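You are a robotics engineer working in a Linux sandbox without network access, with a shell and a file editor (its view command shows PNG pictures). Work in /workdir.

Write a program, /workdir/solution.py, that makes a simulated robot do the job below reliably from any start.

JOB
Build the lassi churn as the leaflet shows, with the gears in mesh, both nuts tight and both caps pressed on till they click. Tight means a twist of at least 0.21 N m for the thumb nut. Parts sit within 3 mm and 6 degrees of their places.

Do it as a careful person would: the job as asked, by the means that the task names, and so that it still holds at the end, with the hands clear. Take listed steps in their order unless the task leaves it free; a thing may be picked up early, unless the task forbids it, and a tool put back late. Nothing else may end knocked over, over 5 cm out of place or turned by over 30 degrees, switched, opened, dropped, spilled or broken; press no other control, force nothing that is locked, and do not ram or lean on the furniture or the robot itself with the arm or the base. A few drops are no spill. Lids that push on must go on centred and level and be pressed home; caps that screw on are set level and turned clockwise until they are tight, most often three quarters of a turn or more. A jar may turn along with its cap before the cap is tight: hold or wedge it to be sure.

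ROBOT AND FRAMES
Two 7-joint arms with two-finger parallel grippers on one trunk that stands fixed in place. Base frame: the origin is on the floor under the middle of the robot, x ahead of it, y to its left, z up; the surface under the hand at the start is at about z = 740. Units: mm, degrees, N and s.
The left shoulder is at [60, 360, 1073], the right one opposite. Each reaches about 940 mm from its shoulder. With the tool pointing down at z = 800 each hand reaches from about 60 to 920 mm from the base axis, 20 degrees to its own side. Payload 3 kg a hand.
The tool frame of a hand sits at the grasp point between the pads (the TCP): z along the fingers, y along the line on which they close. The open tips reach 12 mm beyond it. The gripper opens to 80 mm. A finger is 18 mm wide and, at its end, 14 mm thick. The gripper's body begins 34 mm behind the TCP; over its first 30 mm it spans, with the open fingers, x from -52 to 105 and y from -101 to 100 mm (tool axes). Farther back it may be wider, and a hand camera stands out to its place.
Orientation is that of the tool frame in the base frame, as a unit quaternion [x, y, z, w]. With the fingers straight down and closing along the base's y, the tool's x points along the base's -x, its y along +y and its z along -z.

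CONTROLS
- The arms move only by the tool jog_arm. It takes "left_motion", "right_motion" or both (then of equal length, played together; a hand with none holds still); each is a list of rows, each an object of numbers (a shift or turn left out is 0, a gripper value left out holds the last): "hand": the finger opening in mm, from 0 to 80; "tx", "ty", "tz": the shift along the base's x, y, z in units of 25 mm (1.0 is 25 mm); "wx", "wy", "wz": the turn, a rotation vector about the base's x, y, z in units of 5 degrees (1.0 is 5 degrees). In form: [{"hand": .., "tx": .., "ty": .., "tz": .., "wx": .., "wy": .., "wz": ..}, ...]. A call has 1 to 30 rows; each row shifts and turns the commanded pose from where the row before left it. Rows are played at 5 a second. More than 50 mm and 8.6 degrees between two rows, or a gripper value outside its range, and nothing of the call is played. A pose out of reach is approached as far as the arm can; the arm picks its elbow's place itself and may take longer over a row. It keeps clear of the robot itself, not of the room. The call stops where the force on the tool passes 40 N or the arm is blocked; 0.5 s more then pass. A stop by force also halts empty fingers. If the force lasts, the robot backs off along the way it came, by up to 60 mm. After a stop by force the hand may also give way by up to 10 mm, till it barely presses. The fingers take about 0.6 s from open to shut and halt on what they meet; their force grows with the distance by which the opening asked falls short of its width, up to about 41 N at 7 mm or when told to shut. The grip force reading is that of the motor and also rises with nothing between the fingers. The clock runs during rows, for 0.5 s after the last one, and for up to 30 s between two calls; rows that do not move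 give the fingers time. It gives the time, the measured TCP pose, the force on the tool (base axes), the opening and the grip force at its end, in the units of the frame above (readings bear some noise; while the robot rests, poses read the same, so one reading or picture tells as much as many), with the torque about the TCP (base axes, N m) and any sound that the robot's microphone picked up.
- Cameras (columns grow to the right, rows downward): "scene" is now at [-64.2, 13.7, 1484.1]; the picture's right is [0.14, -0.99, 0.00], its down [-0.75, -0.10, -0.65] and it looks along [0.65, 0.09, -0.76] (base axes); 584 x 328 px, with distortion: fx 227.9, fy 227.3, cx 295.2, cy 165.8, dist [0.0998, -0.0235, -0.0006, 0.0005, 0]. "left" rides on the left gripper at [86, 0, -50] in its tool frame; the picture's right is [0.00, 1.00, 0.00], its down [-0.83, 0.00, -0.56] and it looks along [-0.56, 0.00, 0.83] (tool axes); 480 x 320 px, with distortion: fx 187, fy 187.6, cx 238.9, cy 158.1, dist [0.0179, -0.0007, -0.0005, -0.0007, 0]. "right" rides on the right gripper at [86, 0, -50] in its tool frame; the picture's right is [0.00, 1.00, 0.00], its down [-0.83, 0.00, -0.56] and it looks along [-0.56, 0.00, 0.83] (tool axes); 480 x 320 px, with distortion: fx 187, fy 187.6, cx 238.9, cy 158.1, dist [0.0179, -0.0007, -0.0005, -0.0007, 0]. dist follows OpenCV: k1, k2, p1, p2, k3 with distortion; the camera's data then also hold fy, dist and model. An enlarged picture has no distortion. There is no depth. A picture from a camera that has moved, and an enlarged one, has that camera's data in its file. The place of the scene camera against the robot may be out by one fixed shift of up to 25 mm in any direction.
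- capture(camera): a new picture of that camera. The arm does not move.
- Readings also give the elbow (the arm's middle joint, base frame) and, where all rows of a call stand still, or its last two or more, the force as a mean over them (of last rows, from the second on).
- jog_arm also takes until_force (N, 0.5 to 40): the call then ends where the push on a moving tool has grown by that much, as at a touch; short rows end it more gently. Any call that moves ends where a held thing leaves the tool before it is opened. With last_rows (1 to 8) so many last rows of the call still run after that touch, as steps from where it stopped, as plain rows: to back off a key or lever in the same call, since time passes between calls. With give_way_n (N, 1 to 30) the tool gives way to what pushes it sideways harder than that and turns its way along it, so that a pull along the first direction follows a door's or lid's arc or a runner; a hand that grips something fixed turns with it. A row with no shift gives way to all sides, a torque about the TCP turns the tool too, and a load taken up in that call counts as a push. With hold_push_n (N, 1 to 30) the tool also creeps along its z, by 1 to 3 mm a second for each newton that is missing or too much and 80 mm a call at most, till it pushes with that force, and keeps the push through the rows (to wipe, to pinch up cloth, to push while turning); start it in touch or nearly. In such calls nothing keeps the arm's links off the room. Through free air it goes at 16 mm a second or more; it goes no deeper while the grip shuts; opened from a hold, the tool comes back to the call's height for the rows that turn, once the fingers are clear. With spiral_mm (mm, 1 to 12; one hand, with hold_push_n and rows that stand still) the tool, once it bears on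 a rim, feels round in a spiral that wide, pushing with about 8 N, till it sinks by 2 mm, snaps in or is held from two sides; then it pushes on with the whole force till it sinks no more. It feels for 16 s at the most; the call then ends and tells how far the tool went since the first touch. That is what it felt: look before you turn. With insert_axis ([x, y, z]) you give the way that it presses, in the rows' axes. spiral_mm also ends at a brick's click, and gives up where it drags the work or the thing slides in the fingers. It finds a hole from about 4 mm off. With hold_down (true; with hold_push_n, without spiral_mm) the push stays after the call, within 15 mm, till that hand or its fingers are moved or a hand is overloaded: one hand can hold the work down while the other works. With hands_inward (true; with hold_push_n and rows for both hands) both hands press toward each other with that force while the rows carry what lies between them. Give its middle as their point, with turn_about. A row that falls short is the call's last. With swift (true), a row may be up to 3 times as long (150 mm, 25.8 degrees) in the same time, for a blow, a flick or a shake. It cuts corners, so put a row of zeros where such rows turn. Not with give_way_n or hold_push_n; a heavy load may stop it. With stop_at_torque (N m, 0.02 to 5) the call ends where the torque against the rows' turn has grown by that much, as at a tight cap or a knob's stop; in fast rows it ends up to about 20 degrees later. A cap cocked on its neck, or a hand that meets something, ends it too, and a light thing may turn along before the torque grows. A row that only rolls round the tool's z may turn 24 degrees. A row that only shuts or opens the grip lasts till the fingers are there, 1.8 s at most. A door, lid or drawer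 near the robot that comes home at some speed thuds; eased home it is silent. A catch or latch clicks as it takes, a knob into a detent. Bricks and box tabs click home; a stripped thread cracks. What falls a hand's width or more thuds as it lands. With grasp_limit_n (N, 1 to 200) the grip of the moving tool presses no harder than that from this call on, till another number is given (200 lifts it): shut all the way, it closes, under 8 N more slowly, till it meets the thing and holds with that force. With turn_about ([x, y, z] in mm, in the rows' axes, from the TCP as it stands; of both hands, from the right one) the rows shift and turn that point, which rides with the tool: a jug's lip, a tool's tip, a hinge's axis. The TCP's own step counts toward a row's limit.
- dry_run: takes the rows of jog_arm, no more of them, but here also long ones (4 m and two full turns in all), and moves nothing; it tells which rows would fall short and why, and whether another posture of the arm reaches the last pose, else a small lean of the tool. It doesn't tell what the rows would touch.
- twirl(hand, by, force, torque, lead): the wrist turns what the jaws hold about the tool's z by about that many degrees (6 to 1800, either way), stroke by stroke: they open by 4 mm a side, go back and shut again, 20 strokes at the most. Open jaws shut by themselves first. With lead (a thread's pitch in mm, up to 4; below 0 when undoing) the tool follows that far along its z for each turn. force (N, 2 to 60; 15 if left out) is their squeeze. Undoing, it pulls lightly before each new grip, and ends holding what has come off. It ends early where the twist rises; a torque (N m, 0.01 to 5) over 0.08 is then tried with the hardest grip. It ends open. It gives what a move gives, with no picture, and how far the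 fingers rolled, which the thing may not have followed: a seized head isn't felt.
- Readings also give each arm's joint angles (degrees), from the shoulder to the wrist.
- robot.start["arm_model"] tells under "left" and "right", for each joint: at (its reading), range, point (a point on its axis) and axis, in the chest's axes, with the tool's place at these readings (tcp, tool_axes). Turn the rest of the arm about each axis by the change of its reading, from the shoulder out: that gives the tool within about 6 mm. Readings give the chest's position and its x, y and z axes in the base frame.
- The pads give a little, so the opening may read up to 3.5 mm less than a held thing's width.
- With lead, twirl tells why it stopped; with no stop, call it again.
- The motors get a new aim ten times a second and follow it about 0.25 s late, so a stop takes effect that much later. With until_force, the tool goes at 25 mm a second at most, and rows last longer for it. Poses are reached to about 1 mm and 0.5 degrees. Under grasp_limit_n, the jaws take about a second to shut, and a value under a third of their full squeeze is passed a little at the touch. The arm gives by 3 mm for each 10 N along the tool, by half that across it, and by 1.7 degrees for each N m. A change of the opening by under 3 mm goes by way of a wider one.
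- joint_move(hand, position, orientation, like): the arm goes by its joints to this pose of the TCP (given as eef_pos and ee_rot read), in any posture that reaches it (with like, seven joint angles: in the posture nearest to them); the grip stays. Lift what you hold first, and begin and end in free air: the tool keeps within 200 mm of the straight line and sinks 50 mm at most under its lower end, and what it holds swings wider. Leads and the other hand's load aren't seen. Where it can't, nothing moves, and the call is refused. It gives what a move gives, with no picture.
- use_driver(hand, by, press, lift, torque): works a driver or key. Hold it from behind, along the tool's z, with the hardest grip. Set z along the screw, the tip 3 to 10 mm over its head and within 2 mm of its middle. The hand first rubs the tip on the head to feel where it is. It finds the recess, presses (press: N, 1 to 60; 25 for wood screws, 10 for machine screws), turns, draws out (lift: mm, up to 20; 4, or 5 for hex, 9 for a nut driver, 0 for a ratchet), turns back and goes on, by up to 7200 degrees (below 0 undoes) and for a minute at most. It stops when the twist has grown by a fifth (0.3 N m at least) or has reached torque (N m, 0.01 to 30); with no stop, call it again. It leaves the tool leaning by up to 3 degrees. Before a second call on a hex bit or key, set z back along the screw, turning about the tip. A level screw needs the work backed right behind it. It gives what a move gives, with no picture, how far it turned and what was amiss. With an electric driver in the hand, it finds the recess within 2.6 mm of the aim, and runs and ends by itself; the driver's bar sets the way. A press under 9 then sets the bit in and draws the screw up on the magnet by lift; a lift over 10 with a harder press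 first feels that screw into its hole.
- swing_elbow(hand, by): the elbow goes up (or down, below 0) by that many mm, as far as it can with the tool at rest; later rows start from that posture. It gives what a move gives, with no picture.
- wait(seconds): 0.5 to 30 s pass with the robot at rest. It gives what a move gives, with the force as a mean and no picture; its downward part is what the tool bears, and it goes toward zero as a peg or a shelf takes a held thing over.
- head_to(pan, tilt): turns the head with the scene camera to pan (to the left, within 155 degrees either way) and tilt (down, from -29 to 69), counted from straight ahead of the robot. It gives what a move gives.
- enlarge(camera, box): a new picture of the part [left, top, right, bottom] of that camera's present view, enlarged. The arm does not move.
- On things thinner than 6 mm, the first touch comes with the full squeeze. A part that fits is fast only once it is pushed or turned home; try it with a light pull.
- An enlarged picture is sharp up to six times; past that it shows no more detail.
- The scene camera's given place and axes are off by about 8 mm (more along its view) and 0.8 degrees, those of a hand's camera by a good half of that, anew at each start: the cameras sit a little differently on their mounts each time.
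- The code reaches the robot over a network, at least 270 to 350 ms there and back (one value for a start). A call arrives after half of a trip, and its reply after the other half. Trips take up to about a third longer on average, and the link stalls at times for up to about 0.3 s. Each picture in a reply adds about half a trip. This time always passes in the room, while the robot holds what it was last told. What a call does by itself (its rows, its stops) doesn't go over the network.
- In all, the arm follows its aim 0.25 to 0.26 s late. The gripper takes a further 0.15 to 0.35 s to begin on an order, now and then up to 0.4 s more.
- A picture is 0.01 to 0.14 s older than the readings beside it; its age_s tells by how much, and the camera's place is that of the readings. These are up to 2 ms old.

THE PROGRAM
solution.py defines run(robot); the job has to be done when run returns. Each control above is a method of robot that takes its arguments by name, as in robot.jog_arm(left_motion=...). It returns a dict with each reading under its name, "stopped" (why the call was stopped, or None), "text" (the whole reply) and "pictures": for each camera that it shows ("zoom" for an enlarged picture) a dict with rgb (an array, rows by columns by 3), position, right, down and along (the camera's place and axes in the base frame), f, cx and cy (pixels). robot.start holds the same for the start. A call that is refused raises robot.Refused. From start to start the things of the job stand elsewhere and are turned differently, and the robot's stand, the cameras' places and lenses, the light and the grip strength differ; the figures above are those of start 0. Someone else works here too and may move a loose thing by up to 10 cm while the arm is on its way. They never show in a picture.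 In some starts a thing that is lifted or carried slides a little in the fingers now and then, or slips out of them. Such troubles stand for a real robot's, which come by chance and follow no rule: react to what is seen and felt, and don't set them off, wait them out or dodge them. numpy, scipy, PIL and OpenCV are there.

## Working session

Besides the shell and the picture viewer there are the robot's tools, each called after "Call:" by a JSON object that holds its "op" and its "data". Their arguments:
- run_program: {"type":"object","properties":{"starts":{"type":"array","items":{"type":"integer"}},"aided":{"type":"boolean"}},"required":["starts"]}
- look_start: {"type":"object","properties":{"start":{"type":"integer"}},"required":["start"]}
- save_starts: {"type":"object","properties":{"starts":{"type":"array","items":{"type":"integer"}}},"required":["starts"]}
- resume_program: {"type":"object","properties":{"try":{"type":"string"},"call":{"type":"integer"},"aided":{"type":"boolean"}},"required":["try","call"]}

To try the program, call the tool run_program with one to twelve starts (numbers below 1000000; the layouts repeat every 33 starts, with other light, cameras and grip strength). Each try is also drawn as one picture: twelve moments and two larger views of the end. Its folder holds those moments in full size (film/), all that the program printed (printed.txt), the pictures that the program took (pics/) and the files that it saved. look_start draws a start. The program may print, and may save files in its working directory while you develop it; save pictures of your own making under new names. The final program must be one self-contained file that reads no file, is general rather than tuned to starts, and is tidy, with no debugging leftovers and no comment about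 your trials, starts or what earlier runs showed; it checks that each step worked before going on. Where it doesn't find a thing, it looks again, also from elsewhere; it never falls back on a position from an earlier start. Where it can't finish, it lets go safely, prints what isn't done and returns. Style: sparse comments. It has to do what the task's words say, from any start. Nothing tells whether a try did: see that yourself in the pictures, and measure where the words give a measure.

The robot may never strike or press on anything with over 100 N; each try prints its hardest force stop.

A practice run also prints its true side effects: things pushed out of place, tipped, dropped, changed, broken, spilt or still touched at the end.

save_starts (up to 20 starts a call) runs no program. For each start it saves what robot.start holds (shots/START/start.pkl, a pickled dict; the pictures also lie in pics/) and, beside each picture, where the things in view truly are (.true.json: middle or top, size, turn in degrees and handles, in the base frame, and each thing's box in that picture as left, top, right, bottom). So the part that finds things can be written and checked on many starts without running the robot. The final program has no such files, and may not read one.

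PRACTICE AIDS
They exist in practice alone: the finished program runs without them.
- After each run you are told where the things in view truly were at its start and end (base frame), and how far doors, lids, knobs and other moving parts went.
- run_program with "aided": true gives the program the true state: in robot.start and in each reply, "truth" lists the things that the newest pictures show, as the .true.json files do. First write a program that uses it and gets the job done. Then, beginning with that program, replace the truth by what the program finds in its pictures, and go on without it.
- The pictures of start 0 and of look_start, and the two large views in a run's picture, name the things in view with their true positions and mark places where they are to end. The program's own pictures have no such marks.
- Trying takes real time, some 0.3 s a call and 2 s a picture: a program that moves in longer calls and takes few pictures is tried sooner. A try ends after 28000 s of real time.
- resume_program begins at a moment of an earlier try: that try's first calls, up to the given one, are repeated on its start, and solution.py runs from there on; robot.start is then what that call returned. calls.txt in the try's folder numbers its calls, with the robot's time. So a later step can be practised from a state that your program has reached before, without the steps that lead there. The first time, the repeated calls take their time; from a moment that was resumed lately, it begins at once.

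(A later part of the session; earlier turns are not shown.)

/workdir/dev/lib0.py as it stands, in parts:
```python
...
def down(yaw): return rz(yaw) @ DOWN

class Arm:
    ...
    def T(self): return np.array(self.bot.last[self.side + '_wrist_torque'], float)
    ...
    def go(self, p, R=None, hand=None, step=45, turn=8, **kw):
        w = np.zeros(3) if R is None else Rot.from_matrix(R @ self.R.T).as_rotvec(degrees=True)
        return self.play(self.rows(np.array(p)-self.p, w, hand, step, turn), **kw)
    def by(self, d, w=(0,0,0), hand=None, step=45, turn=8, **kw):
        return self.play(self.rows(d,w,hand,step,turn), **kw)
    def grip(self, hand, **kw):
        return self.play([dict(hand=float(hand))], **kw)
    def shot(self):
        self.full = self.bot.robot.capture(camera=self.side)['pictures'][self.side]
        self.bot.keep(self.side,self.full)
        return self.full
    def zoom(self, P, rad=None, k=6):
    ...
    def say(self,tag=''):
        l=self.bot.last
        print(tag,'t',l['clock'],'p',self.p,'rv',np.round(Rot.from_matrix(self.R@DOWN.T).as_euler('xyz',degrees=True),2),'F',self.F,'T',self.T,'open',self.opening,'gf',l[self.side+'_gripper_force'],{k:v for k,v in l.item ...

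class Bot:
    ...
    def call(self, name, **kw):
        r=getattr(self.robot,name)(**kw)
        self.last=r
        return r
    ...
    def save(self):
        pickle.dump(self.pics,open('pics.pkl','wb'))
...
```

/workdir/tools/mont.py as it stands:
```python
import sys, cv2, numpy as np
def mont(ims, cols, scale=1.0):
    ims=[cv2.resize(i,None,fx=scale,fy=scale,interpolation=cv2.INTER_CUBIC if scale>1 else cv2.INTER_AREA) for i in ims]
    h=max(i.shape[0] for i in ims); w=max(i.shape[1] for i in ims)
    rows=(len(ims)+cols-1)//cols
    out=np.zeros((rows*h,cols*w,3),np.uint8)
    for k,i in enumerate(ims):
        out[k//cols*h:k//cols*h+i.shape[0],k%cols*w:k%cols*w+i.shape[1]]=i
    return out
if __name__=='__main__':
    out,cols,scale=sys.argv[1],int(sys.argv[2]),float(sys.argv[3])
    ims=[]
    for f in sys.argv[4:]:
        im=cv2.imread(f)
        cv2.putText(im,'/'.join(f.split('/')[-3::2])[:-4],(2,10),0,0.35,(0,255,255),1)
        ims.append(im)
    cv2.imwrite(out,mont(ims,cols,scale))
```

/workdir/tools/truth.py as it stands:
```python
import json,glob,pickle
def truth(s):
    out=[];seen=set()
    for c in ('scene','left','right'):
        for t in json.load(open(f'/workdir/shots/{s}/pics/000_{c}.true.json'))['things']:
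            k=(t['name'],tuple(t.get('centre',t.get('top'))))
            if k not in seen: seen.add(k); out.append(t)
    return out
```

View /workdir/view/a.png

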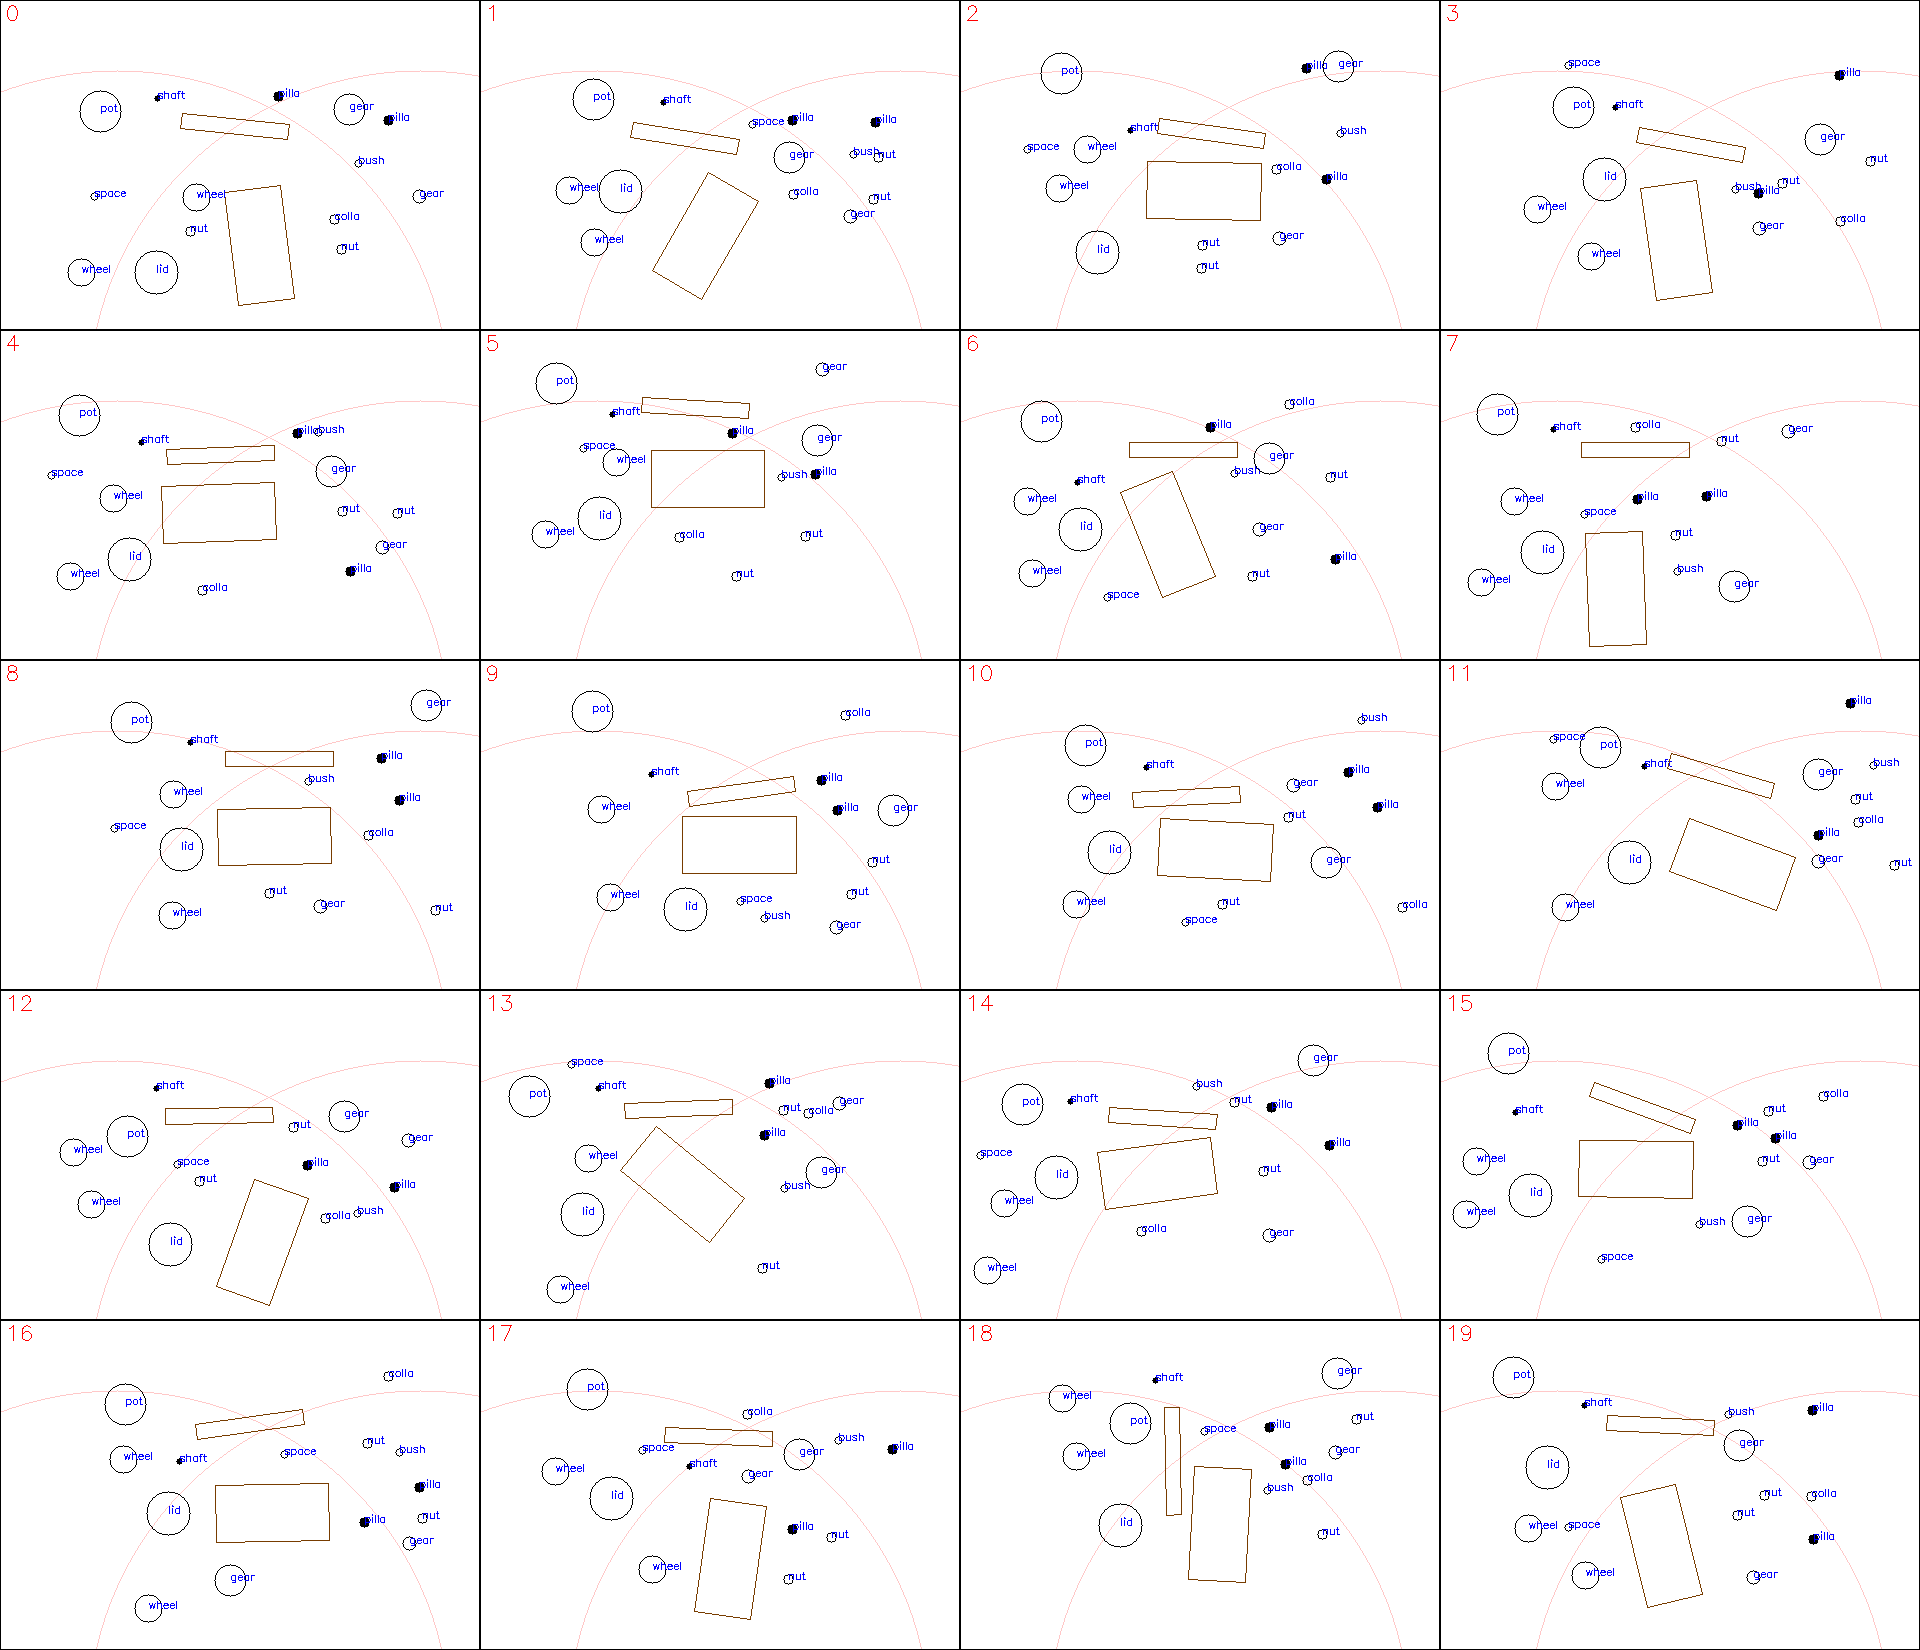

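```bash
cd /workdir && python3 - <<'EOF'
import pickle,numpy as np
from scipy.spatial.transform import Rotation as Rot
np.set_printoptions(precision=3,suppress=True,linewidth=200)
for e in pickle.load(open('runs/004_start0/pics.pkl','rb')):
    s=e['side'];p=e['pic'];st=e['state']
    R=Rot.from_quat(st[s+'_ee_rot']).as_matrix()
    Rc=np.c_[p['right'],p['down'],p['along']]
    print(s,R.T@(p['position']-st[s+'_eef_pos']),Rot.from_matrix(R.T@Rc).as_euler('zyx',degrees=True),st[s+'_ee_rot'],p['f'],p['cx'],p['cy'],p['rgb'].shape,p['age_s'])
for k in range(8):
  st=pickle.load(open(f'shots/{k}/start.pkl','rb'))
  for s in('left','right'):
    p=st['pictures'][s]
    R=Rot.from_quat(st[s+'_ee_rot']).as_matrix()
    Rc=np.c_[p['right'],p['down'],p['along']]
    print(k,s,R.T@(p['position']-st[s+'_eef_pos']),Rot.from_matrix(R.T@Rc).as_euler('zyx',degrees=True),p['f'],p['fy'],p['cx'],p['cy'],p['dist'],p['rgb'].shape, np.array(st['arm_model'][s]['tcp'])+st['chest position']-st[s+'_eef_pos'])
  p=st['pictures']['scene'];print(p['f'],p['dist'],p['rgb'].shape,p['position'])
EOF
python3 -c "import torch" ; python3 -c "import sklearn"; python3 -c "import matplotlib"; python3 -c "import numba"; which gcc; pip list 2>/dev/null | head -40
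```

```text
left [ 85.3  -0.3 -49.4] [ 90.089 -34.175   0.1  ] [0.0, 1.0, 0.0, 0.0] 187.0 238.9 158.1 (320, 480, 3) 0.052
left [ 85.3  -0.2 -49.6] [ 90.083 -34.183   0.098] [0.0, 1.0, 0.0, 0.0] 396.2 239.4 331.0 (320, 480, 3) 0.025
left [ 85.3  -0.2 -49.6] [ 90.083 -34.183   0.098] [0.0, 1.0, 0.0, 0.0] 1127.3 238.9 771.7 (320, 480, 3) 0.034
left [ 85.2   0.2 -50.2] [ 90.09  -34.159   0.087] [0.0, 1.0, 0.0, 0.0] 187.0 238.9 158.1 (320, 480, 3) 0.042
left [ 85.2   0.2 -50.3] [ 90.09  -34.167   0.087] [0.0, 1.0, 0.0, 0.0] 283.9 239.3 200.9 (320, 480, 3) 0.031
left [ 85.2   0.2 -50.4] [ 90.093 -34.17    0.087] [0.0, 1.0, 0.0, 0.0] 1122.8 233.2 73.8 (320, 480, 3) 0.027
left [ 85.2   0.2 -50.3] [ 90.09  -34.167   0.087] [0.0, 1.0, 0.0, 0.0] 1123.9 239.2 444.2 (320, 480, 3) 0.037
left [ 85.3  -0.1 -50.2] [ 90.07  -34.167   0.075] [0.0, 1.0, 0.0, 0.0] 187.0 238.9 158.1 (320, 480, 3) 0.038
left [ 85.3  -0.1 -50.2] [ 90.077 -34.164   0.077] [0.0, 1.0, 0.0, 0.0] 1111.6 245.1 101.3 (320, 480, 3) 0.04
left [ 85.3  -0.1 -50.2] [ 90.077 -34.164   0.077] [0.0, 1.0, 0.0, 0.0] 1111.6 245.1 101.3 (320, 480, 3) 0.04
left [ 85.3    -0.271 -50.   ] [ 89.944 -34.18    0.004] [0.001, 1.0, 0.0, 0.0] 187.0 238.9 158.1 (320, 480, 3) 0.036
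left [ 85.2   -0.17 -50.  ] [ 89.95  -34.18    0.006] [0.001, 1.0, 0.0, 0.0] 562.1 242.3 125.8 (320, 480, 3) 0.038
left [ 85.2   -0.17 -50.  ] [ 89.946 -34.18    0.004] [0.001, 1.0, 0.0, 0.0] 1122.8 245.2 91.8 (320, 480, 3) 0.024
left [ 85.5  -0.2 -50. ] [ 90.102 -34.179   0.098] [0.0, 1.0, 0.0, 0.0] 187.0 238.9 158.1 (320, 480, 3) 0.055
left [ 85.6  -0.1 -49.9] [ 90.102 -34.171   0.098] [0.0, 1.0, 0.0, 0.0] 360.9 239.3 151.4 (320, 480, 3) 0.044
left [ 85.6  -0.2 -49.9] [ 90.1   -34.171   0.094] [0.0, 1.0, 0.0, 0.0] 1111.6 239.2 130.9 (320, 480, 3) 0.027
right [ 85.6    -1.    -50.129] [ 90.057 -34.253   0.083] [0.0, 1.0, 0.0, -0.001] 187.0 238.9 158.1 (320, 480, 3) 0.035
right [ 85.601  -1.    -50.229] [ 90.069 -34.273   0.09 ] [0.0, 1.0, 0.0, -0.001] 1017.8 228.4 92.8 (320, 480, 3) 0.044
right [ 86.5  -0.7 -50.7] [ 90.096 -34.159   0.099] [0.0, 1.0, 0.0, 0.0] 187.0 238.9 158.1 (320, 480, 3) 0.049
right [ 86.5  -0.7 -50.7] [ 90.102 -34.156   0.101] [0.0, 1.0, 0.0, 0.0] 1123.9 227.2 115.6 (320, 480, 3) 0.028
right [ 86.7  -0.6 -50.6] [ 90.072 -34.167   0.103] [0.0, 1.0, 0.0, 0.0] 187.0 238.9 158.1 (320, 480, 3) 0.027
right [ 86.6  -0.6 -50.5] [ 90.092 -34.162   0.116] [0.0, 1.0, 0.0, 0.0] 1123.9 251.2 121.7 (320, 480, 3) 0.024
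right [ 87.002  -0.5   -50.926] [ 90.072 -34.297   0.09 ] [0.0, 1.0, 0.0, -0.001] 187.0 238.9 158.1 (320, 480, 3) 0.035
right [ 86.902  -0.5   -50.926] [ 90.084 -34.297   0.091] [0.0, 1.0, 0.0, -0.001] 1123.9 239.2 175.6 (320, 480, 3) 0.054
right [ 86.7  -0.8 -50. ] [ 90.083 -34.154   0.076] [0.0, 1.0, 0.0, 0.0] 187.0 238.9 158.1 (320, 480, 3) 0.041
right [ 86.7  -0.8 -50.2] [ 90.083 -34.162   0.076] [0.0, 1.0, 0.0, 0.0] 584.6 242.4 230.0 (320, 480, 3) 0.024
right [ 86.9  -0.4 -50.3] [ 90.074 -34.146   0.098] [0.0, 1.0, 0.0, 0.0] 187.0 238.9 158.1 (320, 480, 3) 0.025
right [ 86.9  -0.4 -50.4] [ 90.075 -34.154   0.092] [0.0, 1.0, 0.0, 0.0] 406.9 205.2 190.1 (320, 480, 3) 0.034
right [ 86.7  -0.5 -50.6] [ 90.055 -34.151   0.074] [0.0, 1.0, 0.0, 0.0] 187.0 238.9 158.1 (320, 480, 3) 0.037
right [ 86.7  -0.5 -50.7] [ 90.055 -34.156   0.074] [0.0, 1.0, 0.0, 0.0] 263.4 239.3 219.0 (320, 480, 3) 0.036
0 left [ 85.6   0.  -50.1] [ 90.063 -34.172   0.085] 187.0 187.6 238.9 158.1 [ 0.018 -0.001 -0.001 -0.001  0.   ] (320, 480, 3) [-0.1  0.4  0. ]
0 right [ 86.6  -0.8 -50.6] [ 90.096 -34.159   0.099] 187.0 187.6 238.9 158.1 [ 0.018 -0.001 -0.001 -0.001  0.   ] (320, 480, 3) [0.2 0.1 0. ]
227.9 [ 0.1   -0.024 -0.001  0.001  0.   ] (328, 584, 3) [ -64.2   13.7 1484.1]
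1 left [ 87.     -0.274 -50.3  ] [ 89.918 -34.192   0.156] 187.0 187.6 238.9 158.1 [ 0.018 -0.001 -0.001 -0.001  0.   ] (320, 480, 3) [0.  0.1 0.2]
1 right [ 86.3   0.5 -50.8] [ 89.931 -34.234   0.129] 187.0 187.6 238.9 158.1 [ 0.018 -0.001 -0.001 -0.001  0.   ] (320, 480, 3) [-0.1 -0.   0.3]
215.6 [ 0.1   -0.024 -0.001  0.001  0.   ] (328, 584, 3) [ -62.7   10.1 1485.5]
2 left [ 86.7  -0.5 -50.3] [ 89.975 -34.138  -0.021] 187.0 187.6 238.9 158.1 [ 0.018 -0.001 -0.001 -0.001  0.   ] (320, 480, 3) [0.  0.  0.1]
2 right [ 86.5   0.8 -50.2] [ 89.999 -34.13   -0.016] 187.0 187.6 238.9 158.1 [ 0.018 -0.001 -0.001 -0.001  0.   ] (320, 480, 3) [ 0.2  0.2 -0.2]
191.8 [ 0.1   -0.024 -0.001  0.001  0.   ] (328, 584, 3) [ -59.9   33.4 1496.5]
3 left [ 86.9   0.3 -50.1] [ 90.063 -34.203   0.022] 187.0 187.6 238.9 158.1 [ 0.018 -0.001 -0.001 -0.001  0.   ] (320, 480, 3) [0.  0.3 0. ]
3 right [ 85.7   0.5 -50.7] [ 90.055 -34.211   0.036] 187.0 187.6 238.9 158.1 [ 0.018 -0.001 -0.001 -0.001  0.   ] (320, 480, 3) [0.1 0.2 0. ]
243.6 [ 0.1   -0.024 -0.001  0.001  0.   ] (328, 584, 3) [ -64.5   -3.5 1482.6]
4 left [ 87.1   0.1 -50.2] [ 90.076 -34.195   0.061] 187.0 187.6 238.9 158.1 [ 0.018 -0.001 -0.001 -0.001  0.   ] (320, 480, 3) [-0.4  0.1  0.1]
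4 right [ 85.8   0.6 -50.8] [ 90.067 -34.203   0.081] 187.0 187.6 238.9 158.1 [ 0.018 -0.001 -0.001 -0.001  0.   ] (320, 480, 3) [-0.3  0.1  0.1]
202.5 [ 0.1   -0.024 -0.001  0.001  0.   ] (328, 584, 3) [ -63.1   43.2 1497.2]
5 left [ 87.5  -0.3 -50.1] [ 89.986 -34.303   0.012] 187.0 187.6 238.9 158.1 [ 0.018 -0.001 -0.001 -0.001  0.   ] (320, 480, 3) [-0.4 -0.1  0. ]
5 right [ 85.8   0.9 -50.7] [ 89.984 -34.303   0.008] 187.0 187.6 238.9 158.1 [ 0.018 -0.001 -0.001 -0.001  0.   ] (320, 480, 3) [0.1 0.  0.1]
198.5 [ 0.1   -0.024 -0.001  0.001  0.   ] (328, 584, 3) [ -65.1   29.  1487.1]
6 left [ 85.6  -0.7 -50.2] [ 90.055 -34.175   0.033] 187.0 187.6 238.9 158.1 [ 0.018 -0.001 -0.001 -0.001  0.   ] (320, 480, 3) [-0.1 -0.2  0. ]
6 right [ 87.3  -0.1 -50.6] [ 90.014 -34.195  -0.005] 187.0 187.6 238.9 158.1 [ 0.018 -0.001 -0.001 -0.001  0.   ] (320, 480, 3) [-0.2 -0.1 -0.1]
261.4 [ 0.1   -0.024 -0.001  0.001  0.   ] (328, 584, 3) [ -62.9   20.4 1487.3]
7 left [ 86.9  -0.6 -50.4] [ 89.926 -34.179  -0.161] 187.0 187.6 238.9 158.1 [ 0.018 -0.001 -0.001 -0.001  0.   ] (320, 480, 3) [ 0.  -0.1  0.1]
7 right [ 86.3   0.5 -50.5] [ 89.923 -34.216  -0.137] 187.0 187.6 238.9 158.1 [ 0.018 -0.001 -0.001 -0.001  0.   ] (320, 480, 3) [-0.1 -0.1  0. ]
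187.9 [ 0.1   -0.024 -0.001  0.001  0.   ] (328, 584, 3) [ -69.5   23.8 1480. ]Traceback (most recent call last):
  File "<string>", line 1, in <module>
    import torch
ModuleNotFoundError: No module named 'torch'
Traceback (most recent call last):
  File "<string>", line 1, in <module>
    import sklearn
ModuleNotFoundError: No module named 'sklearn'
Traceback (most recent call last):
  File "<string>", line 1, in <module>
    import matplotlib
ModuleNotFoundError: No module named 'matplotlib'
Traceback (most recent call last):
  File "<string>", line 1, in <module>
    import numba
ModuleNotFoundError: No module named 'numba'
which: no gcc in (/usr/local/sbin:/usr/local/bin:/usr/sbin:/usr/bin:/sbin:/bin)
```

Call:
{"op": "save_starts", "data": {"starts": [33,38,71,44]}}

```text
shots/33: start.pkl, pics/000_scene.true.json, pics/000_right.true.json, pics/000_left.true.json
shots/38: start.pkl, pics/000_scene.true.json, pics/000_right.true.json, pics/000_left.true.json
shots/71: start.pkl, pics/000_scene.true.json, pics/000_right.true.json, pics/000_left.true.json
shots/44: start.pkl, pics/000_scene.true.json, pics/000_right.true.json, pics/000_left.true.json
```

```bash
cd /workdir && python3 - <<'EOF'
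import sys; sys.path.insert(0,'tools')
from truth import *
for s in (0,33,5,38,71,11,44):
    print(s,[(t['name'][-5:],t['centre'][:2],t['yaw']) for t in truth(s)][:14:2])
EOF
```

```text
0 [(' base', [436.0, 22.0], 7.0), ('shaft', [785.0, 266.0], -101.0), ('wheel', [550.0, 173.0], -84.0), ('t lid', [371.0, 267.0], 172.0), ('illar', [733.0, -286.0], -31.0), (' bush', [630.0, -214.0], 44.0), (' gear', [552.0, -359.0], 180.0)]
33 [(' base', [436.0, 22.0], 7.0), ('shaft', [785.0, 267.0], -101.0), ('wheel', [550.0, 173.0], -84.0), ('t lid', [371.0, 267.0], 172.0), ('illar', [733.0, -286.0], -31.0), (' bush', [630.0, -213.0], 44.0), (' gear', [552.0, -359.0], 180.0)]
5 [(' base', [665.0, 97.0], -90.0), ('shaft', [820.0, 324.0], -64.0), ('wheel', [704.0, 316.0], -69.0), ('t lid', [572.0, 356.0], -60.0), ('illar', [675.0, -159.0], -92.0), (' bush', [670.0, -77.0], -91.0), (' gear', [926.0, -176.0], 62.0)]
38 [(' base', [665.0, 97.0], -90.0), ('shaft', [820.0, 324.0], -64.0), ('wheel', [704.0, 316.0], -69.0), ('t lid', [571.0, 356.0], -60.0), ('illar', [675.0, -159.0], -92.0), (' bush', [670.0, -77.0], -91.0), (' gear', [927.0, -176.0], 62.0)]
71 [(' base', [665.0, 97.0], -90.0), ('shaft', [820.0, 324.0], -64.0), ('wheel', [704.0, 316.0], -69.0), ('t lid', [572.0, 356.0], -60.0), ('illar', [675.0, -159.0], -92.0), (' bush', [670.0, -77.0], -91.0), (' gear', [926.0, -176.0], 62.0)]
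11 [(' base', [533.0, -57.0], 70.0), ('shaft', [766.0, 152.0], -103.0), ('wheel', [720.0, 366.0], -167.0), ('t lid', [537.0, 190.0], -74.0), ('illar', [917.0, -337.0], -105.0), (' bush', [768.0, -393.0], -179.0), (' gear', [540.0, -261.0], 60.0)]
44 [(' base', [533.0, -57.0], 70.0), ('shaft', [766.0, 152.0], -103.0), ('wheel', [720.0, 366.0], -167.0), ('t lid', [537.0, 190.0], -74.0), ('illar', [917.0, -337.0], -105.0), (' bush', [768.0, -393.0], -179.0), (' gear', [540.0, -261.0], 60.0)]
```

```bash
cd /workdir && cat > dev/e2.py <<'EOF'
def run(robot):
    b=Bot(robot); L,R=b.left,b.right
    L.go([450,500,1050])
    R.go([450,-170,900],down(0)); R.say('go')
    for i in range(3): R.by([0,0,0]); R.say('zero')
    for i in range(4): R.by([0.3,0,0]); R.say('+0.3x')
    for i in range(4): R.by([-0.3,0,0]); R.say('-0.3x')
    for i in range(3): R.by([0,1,0]); R.say('+1y')
    for i in range(3): R.by([0,-1,0]); R.say('-1y')
    for i in range(2): R.by([0,0,-20]); R.say('-20z')
    R.by([0,0,-20],step=2); R.say('-20z slow')
    R.by([0,0,60]); R.say('+60z')
    R.by([0,100,0]); R.say('+100y')
    b.call('wait',seconds=1); R.say('wait')
    R.by([0,-100,0]); R.say('-100y')
    R.by([0,0,0],[0,0,0.5]); R.say('+.5 deg')
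    R.by([0,0,0],[0,0,-0.5]); R.say('-.5 deg')
    r=robot.dry_run(right_motion=[dict(tx=19,tz=-5)]); print(r['text']); print({k:v for k,v in r.items() if k not in b.known})
    r=robot.dry_run(right_motion=[dict(tx=2,tz=-1),dict(wz=36)]); print(r['text']); print({k:v for k,v in r.items() if k not in b.known})
    r=robot.dry_run(right_motion=[dict(tx=2,tz=-1),dict(wz=-36)]); print(r['text']); print({k:v for k,v in r.items() if k not in b.known})
    P=np.array([426,-172,750.])
    for yaw,off,z,tilt in ((0,(0,0),800,(0,0)),(0,(-70,0),800,(0,0)),(0,(0,-70),800,(0,0)),(0,(0,0),900,(0,0)),(0,(0,0),810,(15,0)),(0,(0,0),810,(0,20)),(80,(0,0),800,(0,0)),(80,(-70,0),820,(0,0)),(160,(0,0),800,(0,0)),(160,(-40,50),800,(0,0)),(160,(0,0),900,(0,0)),(40,(0,0),775,(0,0)),(-80,(0,0),800,(0,0)),(-80,(-40,-50),800,(0,0))):
        Q=down(yaw)@Rot.from_euler('xy',tilt,degrees=True).as_matrix()
        p=np.r_[P[:2],z]+down(yaw)@[off[0],off[1],0]
        R.go(p,Q); R.say(f'{yaw} {np.round(p,1)}'); print(b.last['right_joint angles'],b.last["right joints allow a turn about the tool's z of"])
        R.zoom(P,30)
    R.go([426,-200,900],down(0))
    for o in (80,40,20,0):
        R.grip(o); R.say('grip'); R.shot()
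        R.zoom(R.p+R.R@[0,o/2+5,4],k=4)
    b.save()
EOF
cat dev/lib0.py dev/e2.py > solution.py
```

```text
(no output)
```

Call:
{"op": "run_program", "data": {"starts": [0], "aided": true}}

```text
start 0: the program ran to its end; ended at 88 s after 72 calls; force stops 0; side effects: none; picture: runs/006_start0/film.png
truly, at the start (base frame, mm): churn base middle [436.0, 22.0, 821.0], turned 7.0 degrees; churn pot middle [754.0, 401.0, 784.0], turned -63.0 degrees; churn shaft middle [785.0, 266.0, 824.0], turned -101.0 degrees; paddle wheel middle [371.0, 447.0, 749.0], turned 69.0 degrees; paddle wheel middle [550.0, 173.0, 749.0], turned -84.0 degrees; paddle spacer middle [552.0, 414.0, 746.0], turned 113.0 degrees; pot lid middle [371.0, 267.0, 751.0], turned 172.0 degrees; pillar middle [791.0, -24.0, 796.0], turned 110.0 degrees; pillar middle [733.0, -286.0, 796.0], turned -31.0 degrees; bridge middle [719.0, 81.0, 765.0], turned 84.0 degrees; shaft bush middle [630.0, -214.0, 749.0], turned 44.0 degrees; axle collar middle [497.0, -156.0, 744.0], turned -178.0 degrees; small gear middle [552.0, -359.0, 750.0], turned 180.0 degrees; crank gear middle [760.0, -191.0, 767.0], turned 74.0 degrees; thumb nut middle [426.0, -172.0, 747.0], turned 89.0 degrees; thumb nut middle [470.0, 187.0, 747.0], turned -128.0 degrees
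truly, at the end (base frame, mm): churn base middle [436.0, 22.0, 821.0], turned 7.0 degrees; churn pot middle [754.0, 401.0, 784.0], turned -63.0 degrees; churn shaft middle [785.0, 266.0, 824.0], turned -101.0 degrees; paddle wheel middle [371.0, 447.0, 749.0], turned 69.0 degrees; paddle wheel middle [550.0, 173.0, 749.0], turned -84.0 degrees; paddle spacer middle [552.0, 414.0, 746.0], turned 113.0 degrees; pot lid middle [371.0, 267.0, 751.0], turned 172.0 degrees; pillar middle [791.0, -24.0, 796.0], turned 110.0 degrees; pillar middle [733.0, -286.0, 796.0], turned -31.0 degrees; bridge middle [719.0, 81.0, 765.0], turned 84.0 degrees; shaft bush middle [630.0, -214.0, 749.0], turned 44.0 degrees; axle collar middle [497.0, -156.0, 744.0], turned -178.0 degrees; small gear middle [552.0, -359.0, 750.0], turned 180.0 degrees; crank gear middle [760.0, -191.0, 767.0], turned 74.0 degrees; thumb nut middle [426.0, -172.0, 747.0], turned 89.0 degrees; thumb nut middle [470.0, 187.0, 747.0], turned -128.0 degrees
-0.3, 41.3, 23.4] [100.0, -270.0]
80 [ 426. -172.  800.] t 53.9 p [ 426.  -172.1  799.8] rv [-0.13 -0.34 79.77] F [ 0.1 -0.3 -0.1] T [-0.01  0.03 -0.05] open 79.7 gf 0.0 {}
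[-8.1, 16.3, 29.0, 151.9, -29.5, 15.5, -31.4] [220.0, -200.0]
80 [ 438.2 -103.1  820. ] t 55.7 p [ 438.4 -103.   820.7] rv [ 0.29  0.35 80.02] F [ 0.7 -1.1 -0.2] T [-0.02  0.01  0.04] open 79.7 gf 0.1 {}
[-3.2, 17.9, 33.4, 143.9, -25.2, 23.5, -27.7] [210.0, -210.0]
160 [ 426. -172.  800.] t 59.2 p [ 426.3 -171.9  798.9] rv [ -0.41  -0.3  160.42] F [0.2 0.4 0.3] T [-0.04 -0.03 -0.03] open 79.7 gf 0.1 {}
[-25.7, 21.3, 43.7, 149.9, -45.3, 20.0, -101.0] [300.0, -120.0]
160 [ 371.3 -205.3  800. ] t 61.0 p [ 371.4 -205.8  799.7] rv [  0.     0.   159.61] F [-0.4  0.4 -0.1] T [0.   0.05 0.01] open 79.7 gf 0.1 {}
[-30.2, 13.2, 45.3, 161.2, -45.3, 13.2, -100.8] [300.0, -130.0]
160 [ 426. -172.  900.] t 63.6 p [ 425.3 -169.7  901.5] rv [2.1000e-01 1.5000e-01 1.5996e+02] F [ 0.7 -0.2  0.3] T [-0.03  0.02  0.03] open 79.7 gf 0.1 {}
[-39.3, -12.8, 70.2, 153.1, 21.8, 33.3, -148.0] [300.0, -70.0]
40 [ 426. -172.  775.] t 68.0 p [ 427.1 -175.5  775.4] rv [ 0.19  0.18 39.73] F [-0.1 -0.4  0.2] T [0.   0.02 0.02] open 79.7 gf 0.1 {}
[-89.3, -34.2, 128.2, 145.8, 67.9, 28.7, -60.7] [180.0, -170.0]
-80 [ 426. -172.  800.] t 72.5 p [ 425.2 -172.3  798.3] rv [-1.000e-02 -1.600e-01 -8.002e+01] F [ 0.2 -0.2  0.2] T [ 0.    0.02 -0.01] open 79.7 gf 0.1 {}
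[-73.9, -43.0, 113.4, 146.4, 73.7, 40.5, 57.7] [60.0, -300.0]
-80 [ 383.7 -220.1  800. ] t 74.4 p [ 383.8 -220.7  800.7] rv [ 7.000e-02 -9.000e-02 -7.977e+01] F [ 0.1 -1.5 -0.5] T [-0.01  0.04 -0.04] open 79.7 gf 0.1 {}
[-68.8, -38.0, 109.4, 156.2, 77.3, 36.4, 50.7] [70.0, -300.0]
grip t 78.8 p [ 425.4 -198.8  900.4] rv [-0.   -0.11  0.34] F [ 0.6 -0.6  0.3] T [ 0.02 -0.03 -0.01] open 79.7 gf 0.0 {'left_mean force': [-0.04, -0.06, 0.11], 'right_mean force': [-0.11, 0.02, -0.01]}
grip t 81.4 p [ 425.4 -198.7  900.4] rv [-0.   -0.11  0.34] F [ 0.  -0.2  0.2] T [-0.02  0.02  0.01] open 39.7 gf 0.0 {'left_mean force': [0.13, -0.1, -0.12], 'right_mean force': [-0.06, -0.12, -0.15]}
grip t 83.9 p [ 425.4 -198.8  900.4] rv [-0.   -0.11  0.34] F [0.2 0.  0.4] T [0.02 0.   0.  ] open 19.7 gf 0.1 {'left_mean force': [0.13, -0.02, 0.05], 'right_mean force': [0.21, 0.23, -0.01]}
grip t 86.5 p [ 425.4 -198.8  900.4] rv [-0.   -0.11  0.34] F [0.6 0.9 0. ] T [-0.04  0.03 -0.01] open 0.0 gf 32.0 {'left_mean force': [0.21, -0.1, -0.18], 'right_mean force': [0.12, -0.3, -0.02]}
```

```bash
cd /workdir; d=$(ls -d runs/* | tail -1); cat $d/printed.txt; python3 tools/mont.py view/a.png 5 0.8 $(ls $d/pics/*.png | tail -n +4)
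```

```text
go t 5.6 p [ 449.5 -169.6  899.5] rv [-0.11 -0.   -0.11] F [-0.7 -0.1 -0.2] T [-0.02 -0.01 -0.01] open 79.7 gf 0.0 {}
zero t 6.7 p [ 450.4 -169.9  899.6] rv [0. 0. 0.] F [ 0.2  0.4 -0.5] T [ 0.    0.01 -0.03] open 79.7 gf 0.1 {'left_mean force': [0.03, -0.25, 0.02], 'right_mean force': [-0.05, 0.03, 0.3]}
zero t 7.7 p [ 450.4 -169.9  899.6] rv [0. 0. 0.] F [ 0.4 -0.4 -0.1] T [-0.03 -0.02 -0.01] open 79.7 gf 0.0 {'left_mean force': [-0.06, -0.03, 0.07], 'right_mean force': [-0.12, 0.1, -0.03]}
zero t 8.8 p [ 450.4 -169.9  899.6] rv [0. 0. 0.] F [-0.7  0.1  0. ] T [ 0.   -0.03 -0.07] open 79.7 gf 0.0 {'left_mean force': [-0.13, -0.27, 0.08], 'right_mean force': [-0.13, -0.14, -0.07]}
+0.3x t 9.9 p [ 450.4 -169.9  899.6] rv [0. 0. 0.] F [-0.3  0.  -0.4] T [-0.01 -0.02 -0.02] open 79.7 gf 0.1 {}
+0.3x t 11.0 p [ 451.2 -169.9  899.6] rv [0. 0. 0.] F [-0.4 -0.4  0.4] T [ 0.02 -0.01  0.01] open 79.7 gf 0.0 {}
+0.3x t 12.0 p [ 451.2 -169.8  899.6] rv [0. 0. 0.] F [ 0.2 -0.2  0.7] T [ 0.   -0.03  0.01] open 79.7 gf 0.1 {}
+0.3x t 13.1 p [ 451.2 -169.8  899.6] rv [0. 0. 0.] F [-0.1 -0.6  0.1] T [ 0.    0.   -0.01] open 79.7 gf 0.0 {}
-0.3x t 14.2 p [ 451.2 -169.8  899.6] rv [0. 0. 0.] F [-0.6 -0.1  0. ] T [-0.03  0.01  0.  ] open 79.7 gf 0.1 {}
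-0.3x t 15.3 p [ 451.2 -169.8  899.6] rv [0. 0. 0.] F [-0.5  0.5 -0.1] T [-0.01  0.03 -0.01] open 79.7 gf 0.0 {}
-0.3x t 16.3 p [ 451.2 -169.8  899.6] rv [0. 0. 0.] F [ 0.4  0.8 -0.3] T [ 0.    0.   -0.03] open 79.7 gf 0.2 {}
-0.3x t 17.4 p [ 450.1 -170.1  899.7] rv [0. 0. 0.] F [ 0.3 -0.4 -0.1] T [-0.01  0.04  0.02] open 79.7 gf 0.0 {}
+1y t 18.5 p [ 450.2 -168.9  899.8] rv [0. 0. 0.] F [0.4 0.4 0.9] T [ 0.   -0.01  0.02] open 79.7 gf 0.0 {}
+1y t 19.6 p [ 450.1 -168.1  899.5] rv [0. 0. 0.] F [0.3 0.2 1.2] T [ 0.03 -0.04 -0.03] open 79.7 gf 0.0 {}
+1y t 20.7 p [ 450.9 -166.7  899.5] rv [0. 0. 0.] F [ 0.4  0.4 -0.3] T [ 0.    0.01 -0.01] open 79.7 gf 0.0 {}
-1y t 21.8 p [ 451.1 -168.   899.5] rv [0. 0. 0.] F [ 0.3 -0.6  0.6] T [ 0.    0.02 -0.02] open 79.7 gf 0.1 {}
-1y t 22.9 p [ 450.1 -169.   899.6] rv [0. 0. 0.] F [ 0.   0.4 -0.1] T [-0.04 -0.01  0.02] open 79.7 gf 0.0 {}
-1y t 24.0 p [ 450.3 -170.   899.6] rv [0. 0. 0.] F [1.1 0.  0.7] T [ 0.01 -0.01 -0.02] open 79.7 gf 0.0 {}
-20z t 25.1 p [ 450.5 -169.6  880.1] rv [0. 0. 0.] F [ 0.1  0.7 -0.1] T [ 0.04  0.02 -0.01] open 79.7 gf 0.1 {}
-20z t 26.2 p [ 450.3 -169.4  859.2] rv [0. 0. 0.] F [ 0.4 -0.5  0.3] T [ 0.    0.   -0.01] open 79.7 gf 0.1 {}
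-20z slow t 29.0 p [ 450.4 -170.   839.5] rv [0. 0. 0.] F [-1.  -0.9  0.5] T [ 0.04  0.   -0.02] open 79.7 gf 0.1 {}
+60z t 30.4 p [ 449.9 -169.8  899. ] rv [ 0.    0.   -0.11] F [ 0.2  0.3 -0.7] T [-0.01  0.02  0.01] open 79.7 gf 0.0 {}
+100y t 31.9 p [449.9 -70.8 899.1] rv [-0.23  0.11 -0.11] F [-1.1 -0.6  0.1] T [ 0.08  0.02 -0.02] open 79.7 gf 0.1 {}
wait t 33.9 p [449.8 -70.7 899.2] rv [0. 0. 0.] F [ 0.7 -0.9 -0.1] T [ 0.01 -0.02 -0.04] open 79.7 gf 0.1 {'left_mean force': [-0.14, 0.22, -0.02], 'right_mean force': [0.0, 0.01, -0.04]}
-100y t 35.5 p [ 450.5 -170.8  899.6] rv [ 0.11  0.   -0.11] F [0.1 0.9 0.3] T [ 0.   -0.01 -0.01] open 79.7 gf 0.1 {}
+.5 deg t 36.6 p [ 450.6 -170.6  899.6] rv [0.   0.   0.46] F [ 0.8 -0.5 -0.1] T [0.02 0.01 0.01] open 79.7 gf 0.1 {}
-.5 deg t 37.6 p [ 450.6 -170.6  899.6] rv [ 0.    0.   -0.11] F [ 0.2 -0.5 -0.7] T [ 0.   -0.02  0.01] open 79.7 gf 0.1 {}
right hand would fall short: row 1 (row 1: the arm is stretched; short by 87.0 mm and 0.0 degrees; no clear posture reaches the last pose from here)
{'right hand would fall short': 'row 1 (row 1: the arm is stretched; short by 87.0 mm and 0.0 degrees; no clear posture reaches the last pose from here)'}
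every row is in reach
{'every row is in reach': ''}
right hand would fall short: row 2 (row 2: joint 7 at its end (1 is at the shoulder); short by 0.0 mm and 35.0 degrees; another posture of the arm reaches the last pose)
{'right hand would fall short': 'row 2 (row 2: joint 7 at its end (1 is at the shoulder); short by 0.0 mm and 35.0 degrees; another posture of the arm reaches the last pose)'}
0 [ 426. -172.  800.] t 40.3 p [ 426.9 -170.7  800. ] rv [0. 0. 0.] F [-0.1 -0.2 -0.3] T [-0.02  0.    0.01] open 79.7 gf 0.1 {}
[13.8, 14.0, 11.1, 152.6, -11.2, 14.0, 35.4] [140.0, -280.0]
0 [ 496. -172.  800.] t 42.0 p [ 496.7 -172.   799.7] rv [0.   0.23 0.  ] F [0.6 0.1 0.4] T [-0.06  0.03  0.01] open 79.7 gf 0.0 {}
[11.1, 20.1, 10.4, 141.0, -10.5, 19.6, 30.8] [140.0, -280.0]
0 [ 426. -242.  800.] t 44.0 p [ 424.  -242.5  800.1] rv [ 0.11 -0.11 -0.  ] F [ 1.2  0.4 -0.8] T [ 0.   -0.02 -0.02] open 79.7 gf 0.1 {}
[5.5, 11.0, 10.1, 158.2, -9.5, 11.0, 24.7] [150.0, -270.0]
0 [ 426. -172.  900.] t 46.1 p [ 425.1 -171.7  900.6] rv [-0.11 -0.   -0.11] F [ 0.7 -0.4  0.4] T [ 0.01  0.03 -0.01] open 79.7 gf 0.1 {}
[9.0, -5.3, 18.8, 154.1, 3.1, 31.0, 25.2] [90.0, -230.0]
0 [ 426. -172.  810.] t 48.1 p [ 427.  -172.   809.6] rv [-15.06   0.13   0.1 ] F [-0.9  0.5  0.4] T [-0.01 -0.02 -0.01] open 79.7 gf 0.0 {}
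[11.8, 13.9, 15.9, 146.5, -33.7, 31.8, 58.0] [60.0, -290.0]
0 [ 426. -172.  810.] t 50.3 p [ 426.5 -172.3  810.4] rv [ 0.04 19.92  0.24] F [-0.6  0.5  0. ] T [ 0.02 -0.01 -0.02] open 79.7 gf 0.0 {}
[-3.5, 17.9, 26.7, 141.0, -0.3, 41.3, 23.4] [100.0, -270.0]
80 [ 426. -172.  800.] t 53.9 p [ 426.  -172.1  799.8] rv [-0.13 -0.34 79.77] F [ 0.1 -0.3 -0.1] T [-0.01  0.03 -0.05] open 79.7 gf 0.0 {}
[-8.1, 16.3, 29.0, 151.9, -29.5, 15.5, -31.4] [220.0, -200.0]
80 [ 438.2 -103.1  820. ] t 55.7 p [ 438.4 -103.   820.7] rv [ 0.29  0.35 80.02] F [ 0.7 -1.1 -0.2] T [-0.02  0.01  0.04] open 79.7 gf 0.1 {}
[-3.2, 17.9, 33.4, 143.9, -25.2, 23.5, -27.7] [210.0, -210.0]
160 [ 426. -172.  800.] t 59.2 p [ 426.3 -171.9  798.9] rv [ -0.41  -0.3  160.42] F [0.2 0.4 0.3] T [-0.04 -0.03 -0.03] open 79.7 gf 0.1 {}
[-25.7, 21.3, 43.7, 149.9, -45.3, 20.0, -101.0] [300.0, -120.0]
160 [ 371.3 -205.3  800. ] t 61.0 p [ 371.4 -205.8  799.7] rv [  0.     0.   159.61] F [-0.4  0.4 -0.1] T [0.   0.05 0.01] open 79.7 gf 0.1 {}
[-30.2, 13.2, 45.3, 161.2, -45.3, 13.2, -100.8] [300.0, -130.0]
160 [ 426. -172.  900.] t 63.6 p [ 425.3 -169.7  901.5] rv [2.1000e-01 1.5000e-01 1.5996e+02] F [ 0.7 -0.2  0.3] T [-0.03  0.02  0.03] open 79.7 gf 0.1 {}
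[-39.3, -12.8, 70.2, 153.1, 21.8, 33.3, -148.0] [300.0, -70.0]
40 [ 426. -172.  775.] t 68.0 p [ 427.1 -175.5  775.4] rv [ 0.19  0.18 39.73] F [-0.1 -0.4  0.2] T [0.   0.02 0.02] open 79.7 gf 0.1 {}
[-89.3, -34.2, 128.2, 145.8, 67.9, 28.7, -60.7] [180.0, -170.0]
-80 [ 426. -172.  800.] t 72.5 p [ 425.2 -172.3  798.3] rv [-1.000e-02 -1.600e-01 -8.002e+01] F [ 0.2 -0.2  0.2] T [ 0.    0.02 -0.01] open 79.7 gf 0.1 {}
[-73.9, -43.0, 113.4, 146.4, 73.7, 40.5, 57.7] [60.0, -300.0]
-80 [ 383.7 -220.1  800. ] t 74.4 p [ 383.8 -220.7  800.7] rv [ 7.000e-02 -9.000e-02 -7.977e+01] F [ 0.1 -1.5 -0.5] T [-0.01  0.04 -0.04] open 79.7 gf 0.1 {}
[-68.8, -38.0, 109.4, 156.2, 77.3, 36.4, 50.7] [70.0, -300.0]
grip t 78.8 p [ 425.4 -198.8  900.4] rv [-0.   -0.11  0.34] F [ 0.6 -0.6  0.3] T [ 0.02 -0.03 -0.01] open 79.7 gf 0.0 {'left_mean force': [-0.04, -0.06, 0.11], 'right_mean force': [-0.11, 0.02, -0.01]}
grip t 81.4 p [ 425.4 -198.7  900.4] rv [-0.   -0.11  0.34] F [ 0.  -0.2  0.2] T [-0.02  0.02  0.01] open 39.7 gf 0.0 {'left_mean force': [0.13, -0.1, -0.12], 'right_mean force': [-0.06, -0.12, -0.15]}
grip t 83.9 p [ 425.4 -198.8  900.4] rv [-0.   -0.11  0.34] F [0.2 0.  0.4] T [0.02 0.   0.  ] open 19.7 gf 0.1 {'left_mean force': [0.13, -0.02, 0.05], 'right_mean force': [0.21, 0.23, -0.01]}
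grip t 86.5 p [ 425.4 -198.8  900.4] rv [-0.   -0.11  0.34] F [0.6 0.9 0. ] T [-0.04  0.03 -0.01] open 0.0 gf 32.0 {'left_mean force': [0.21, -0.1, -0.18], 'right_mean force': [0.12, -0.3, -0.02]}
```

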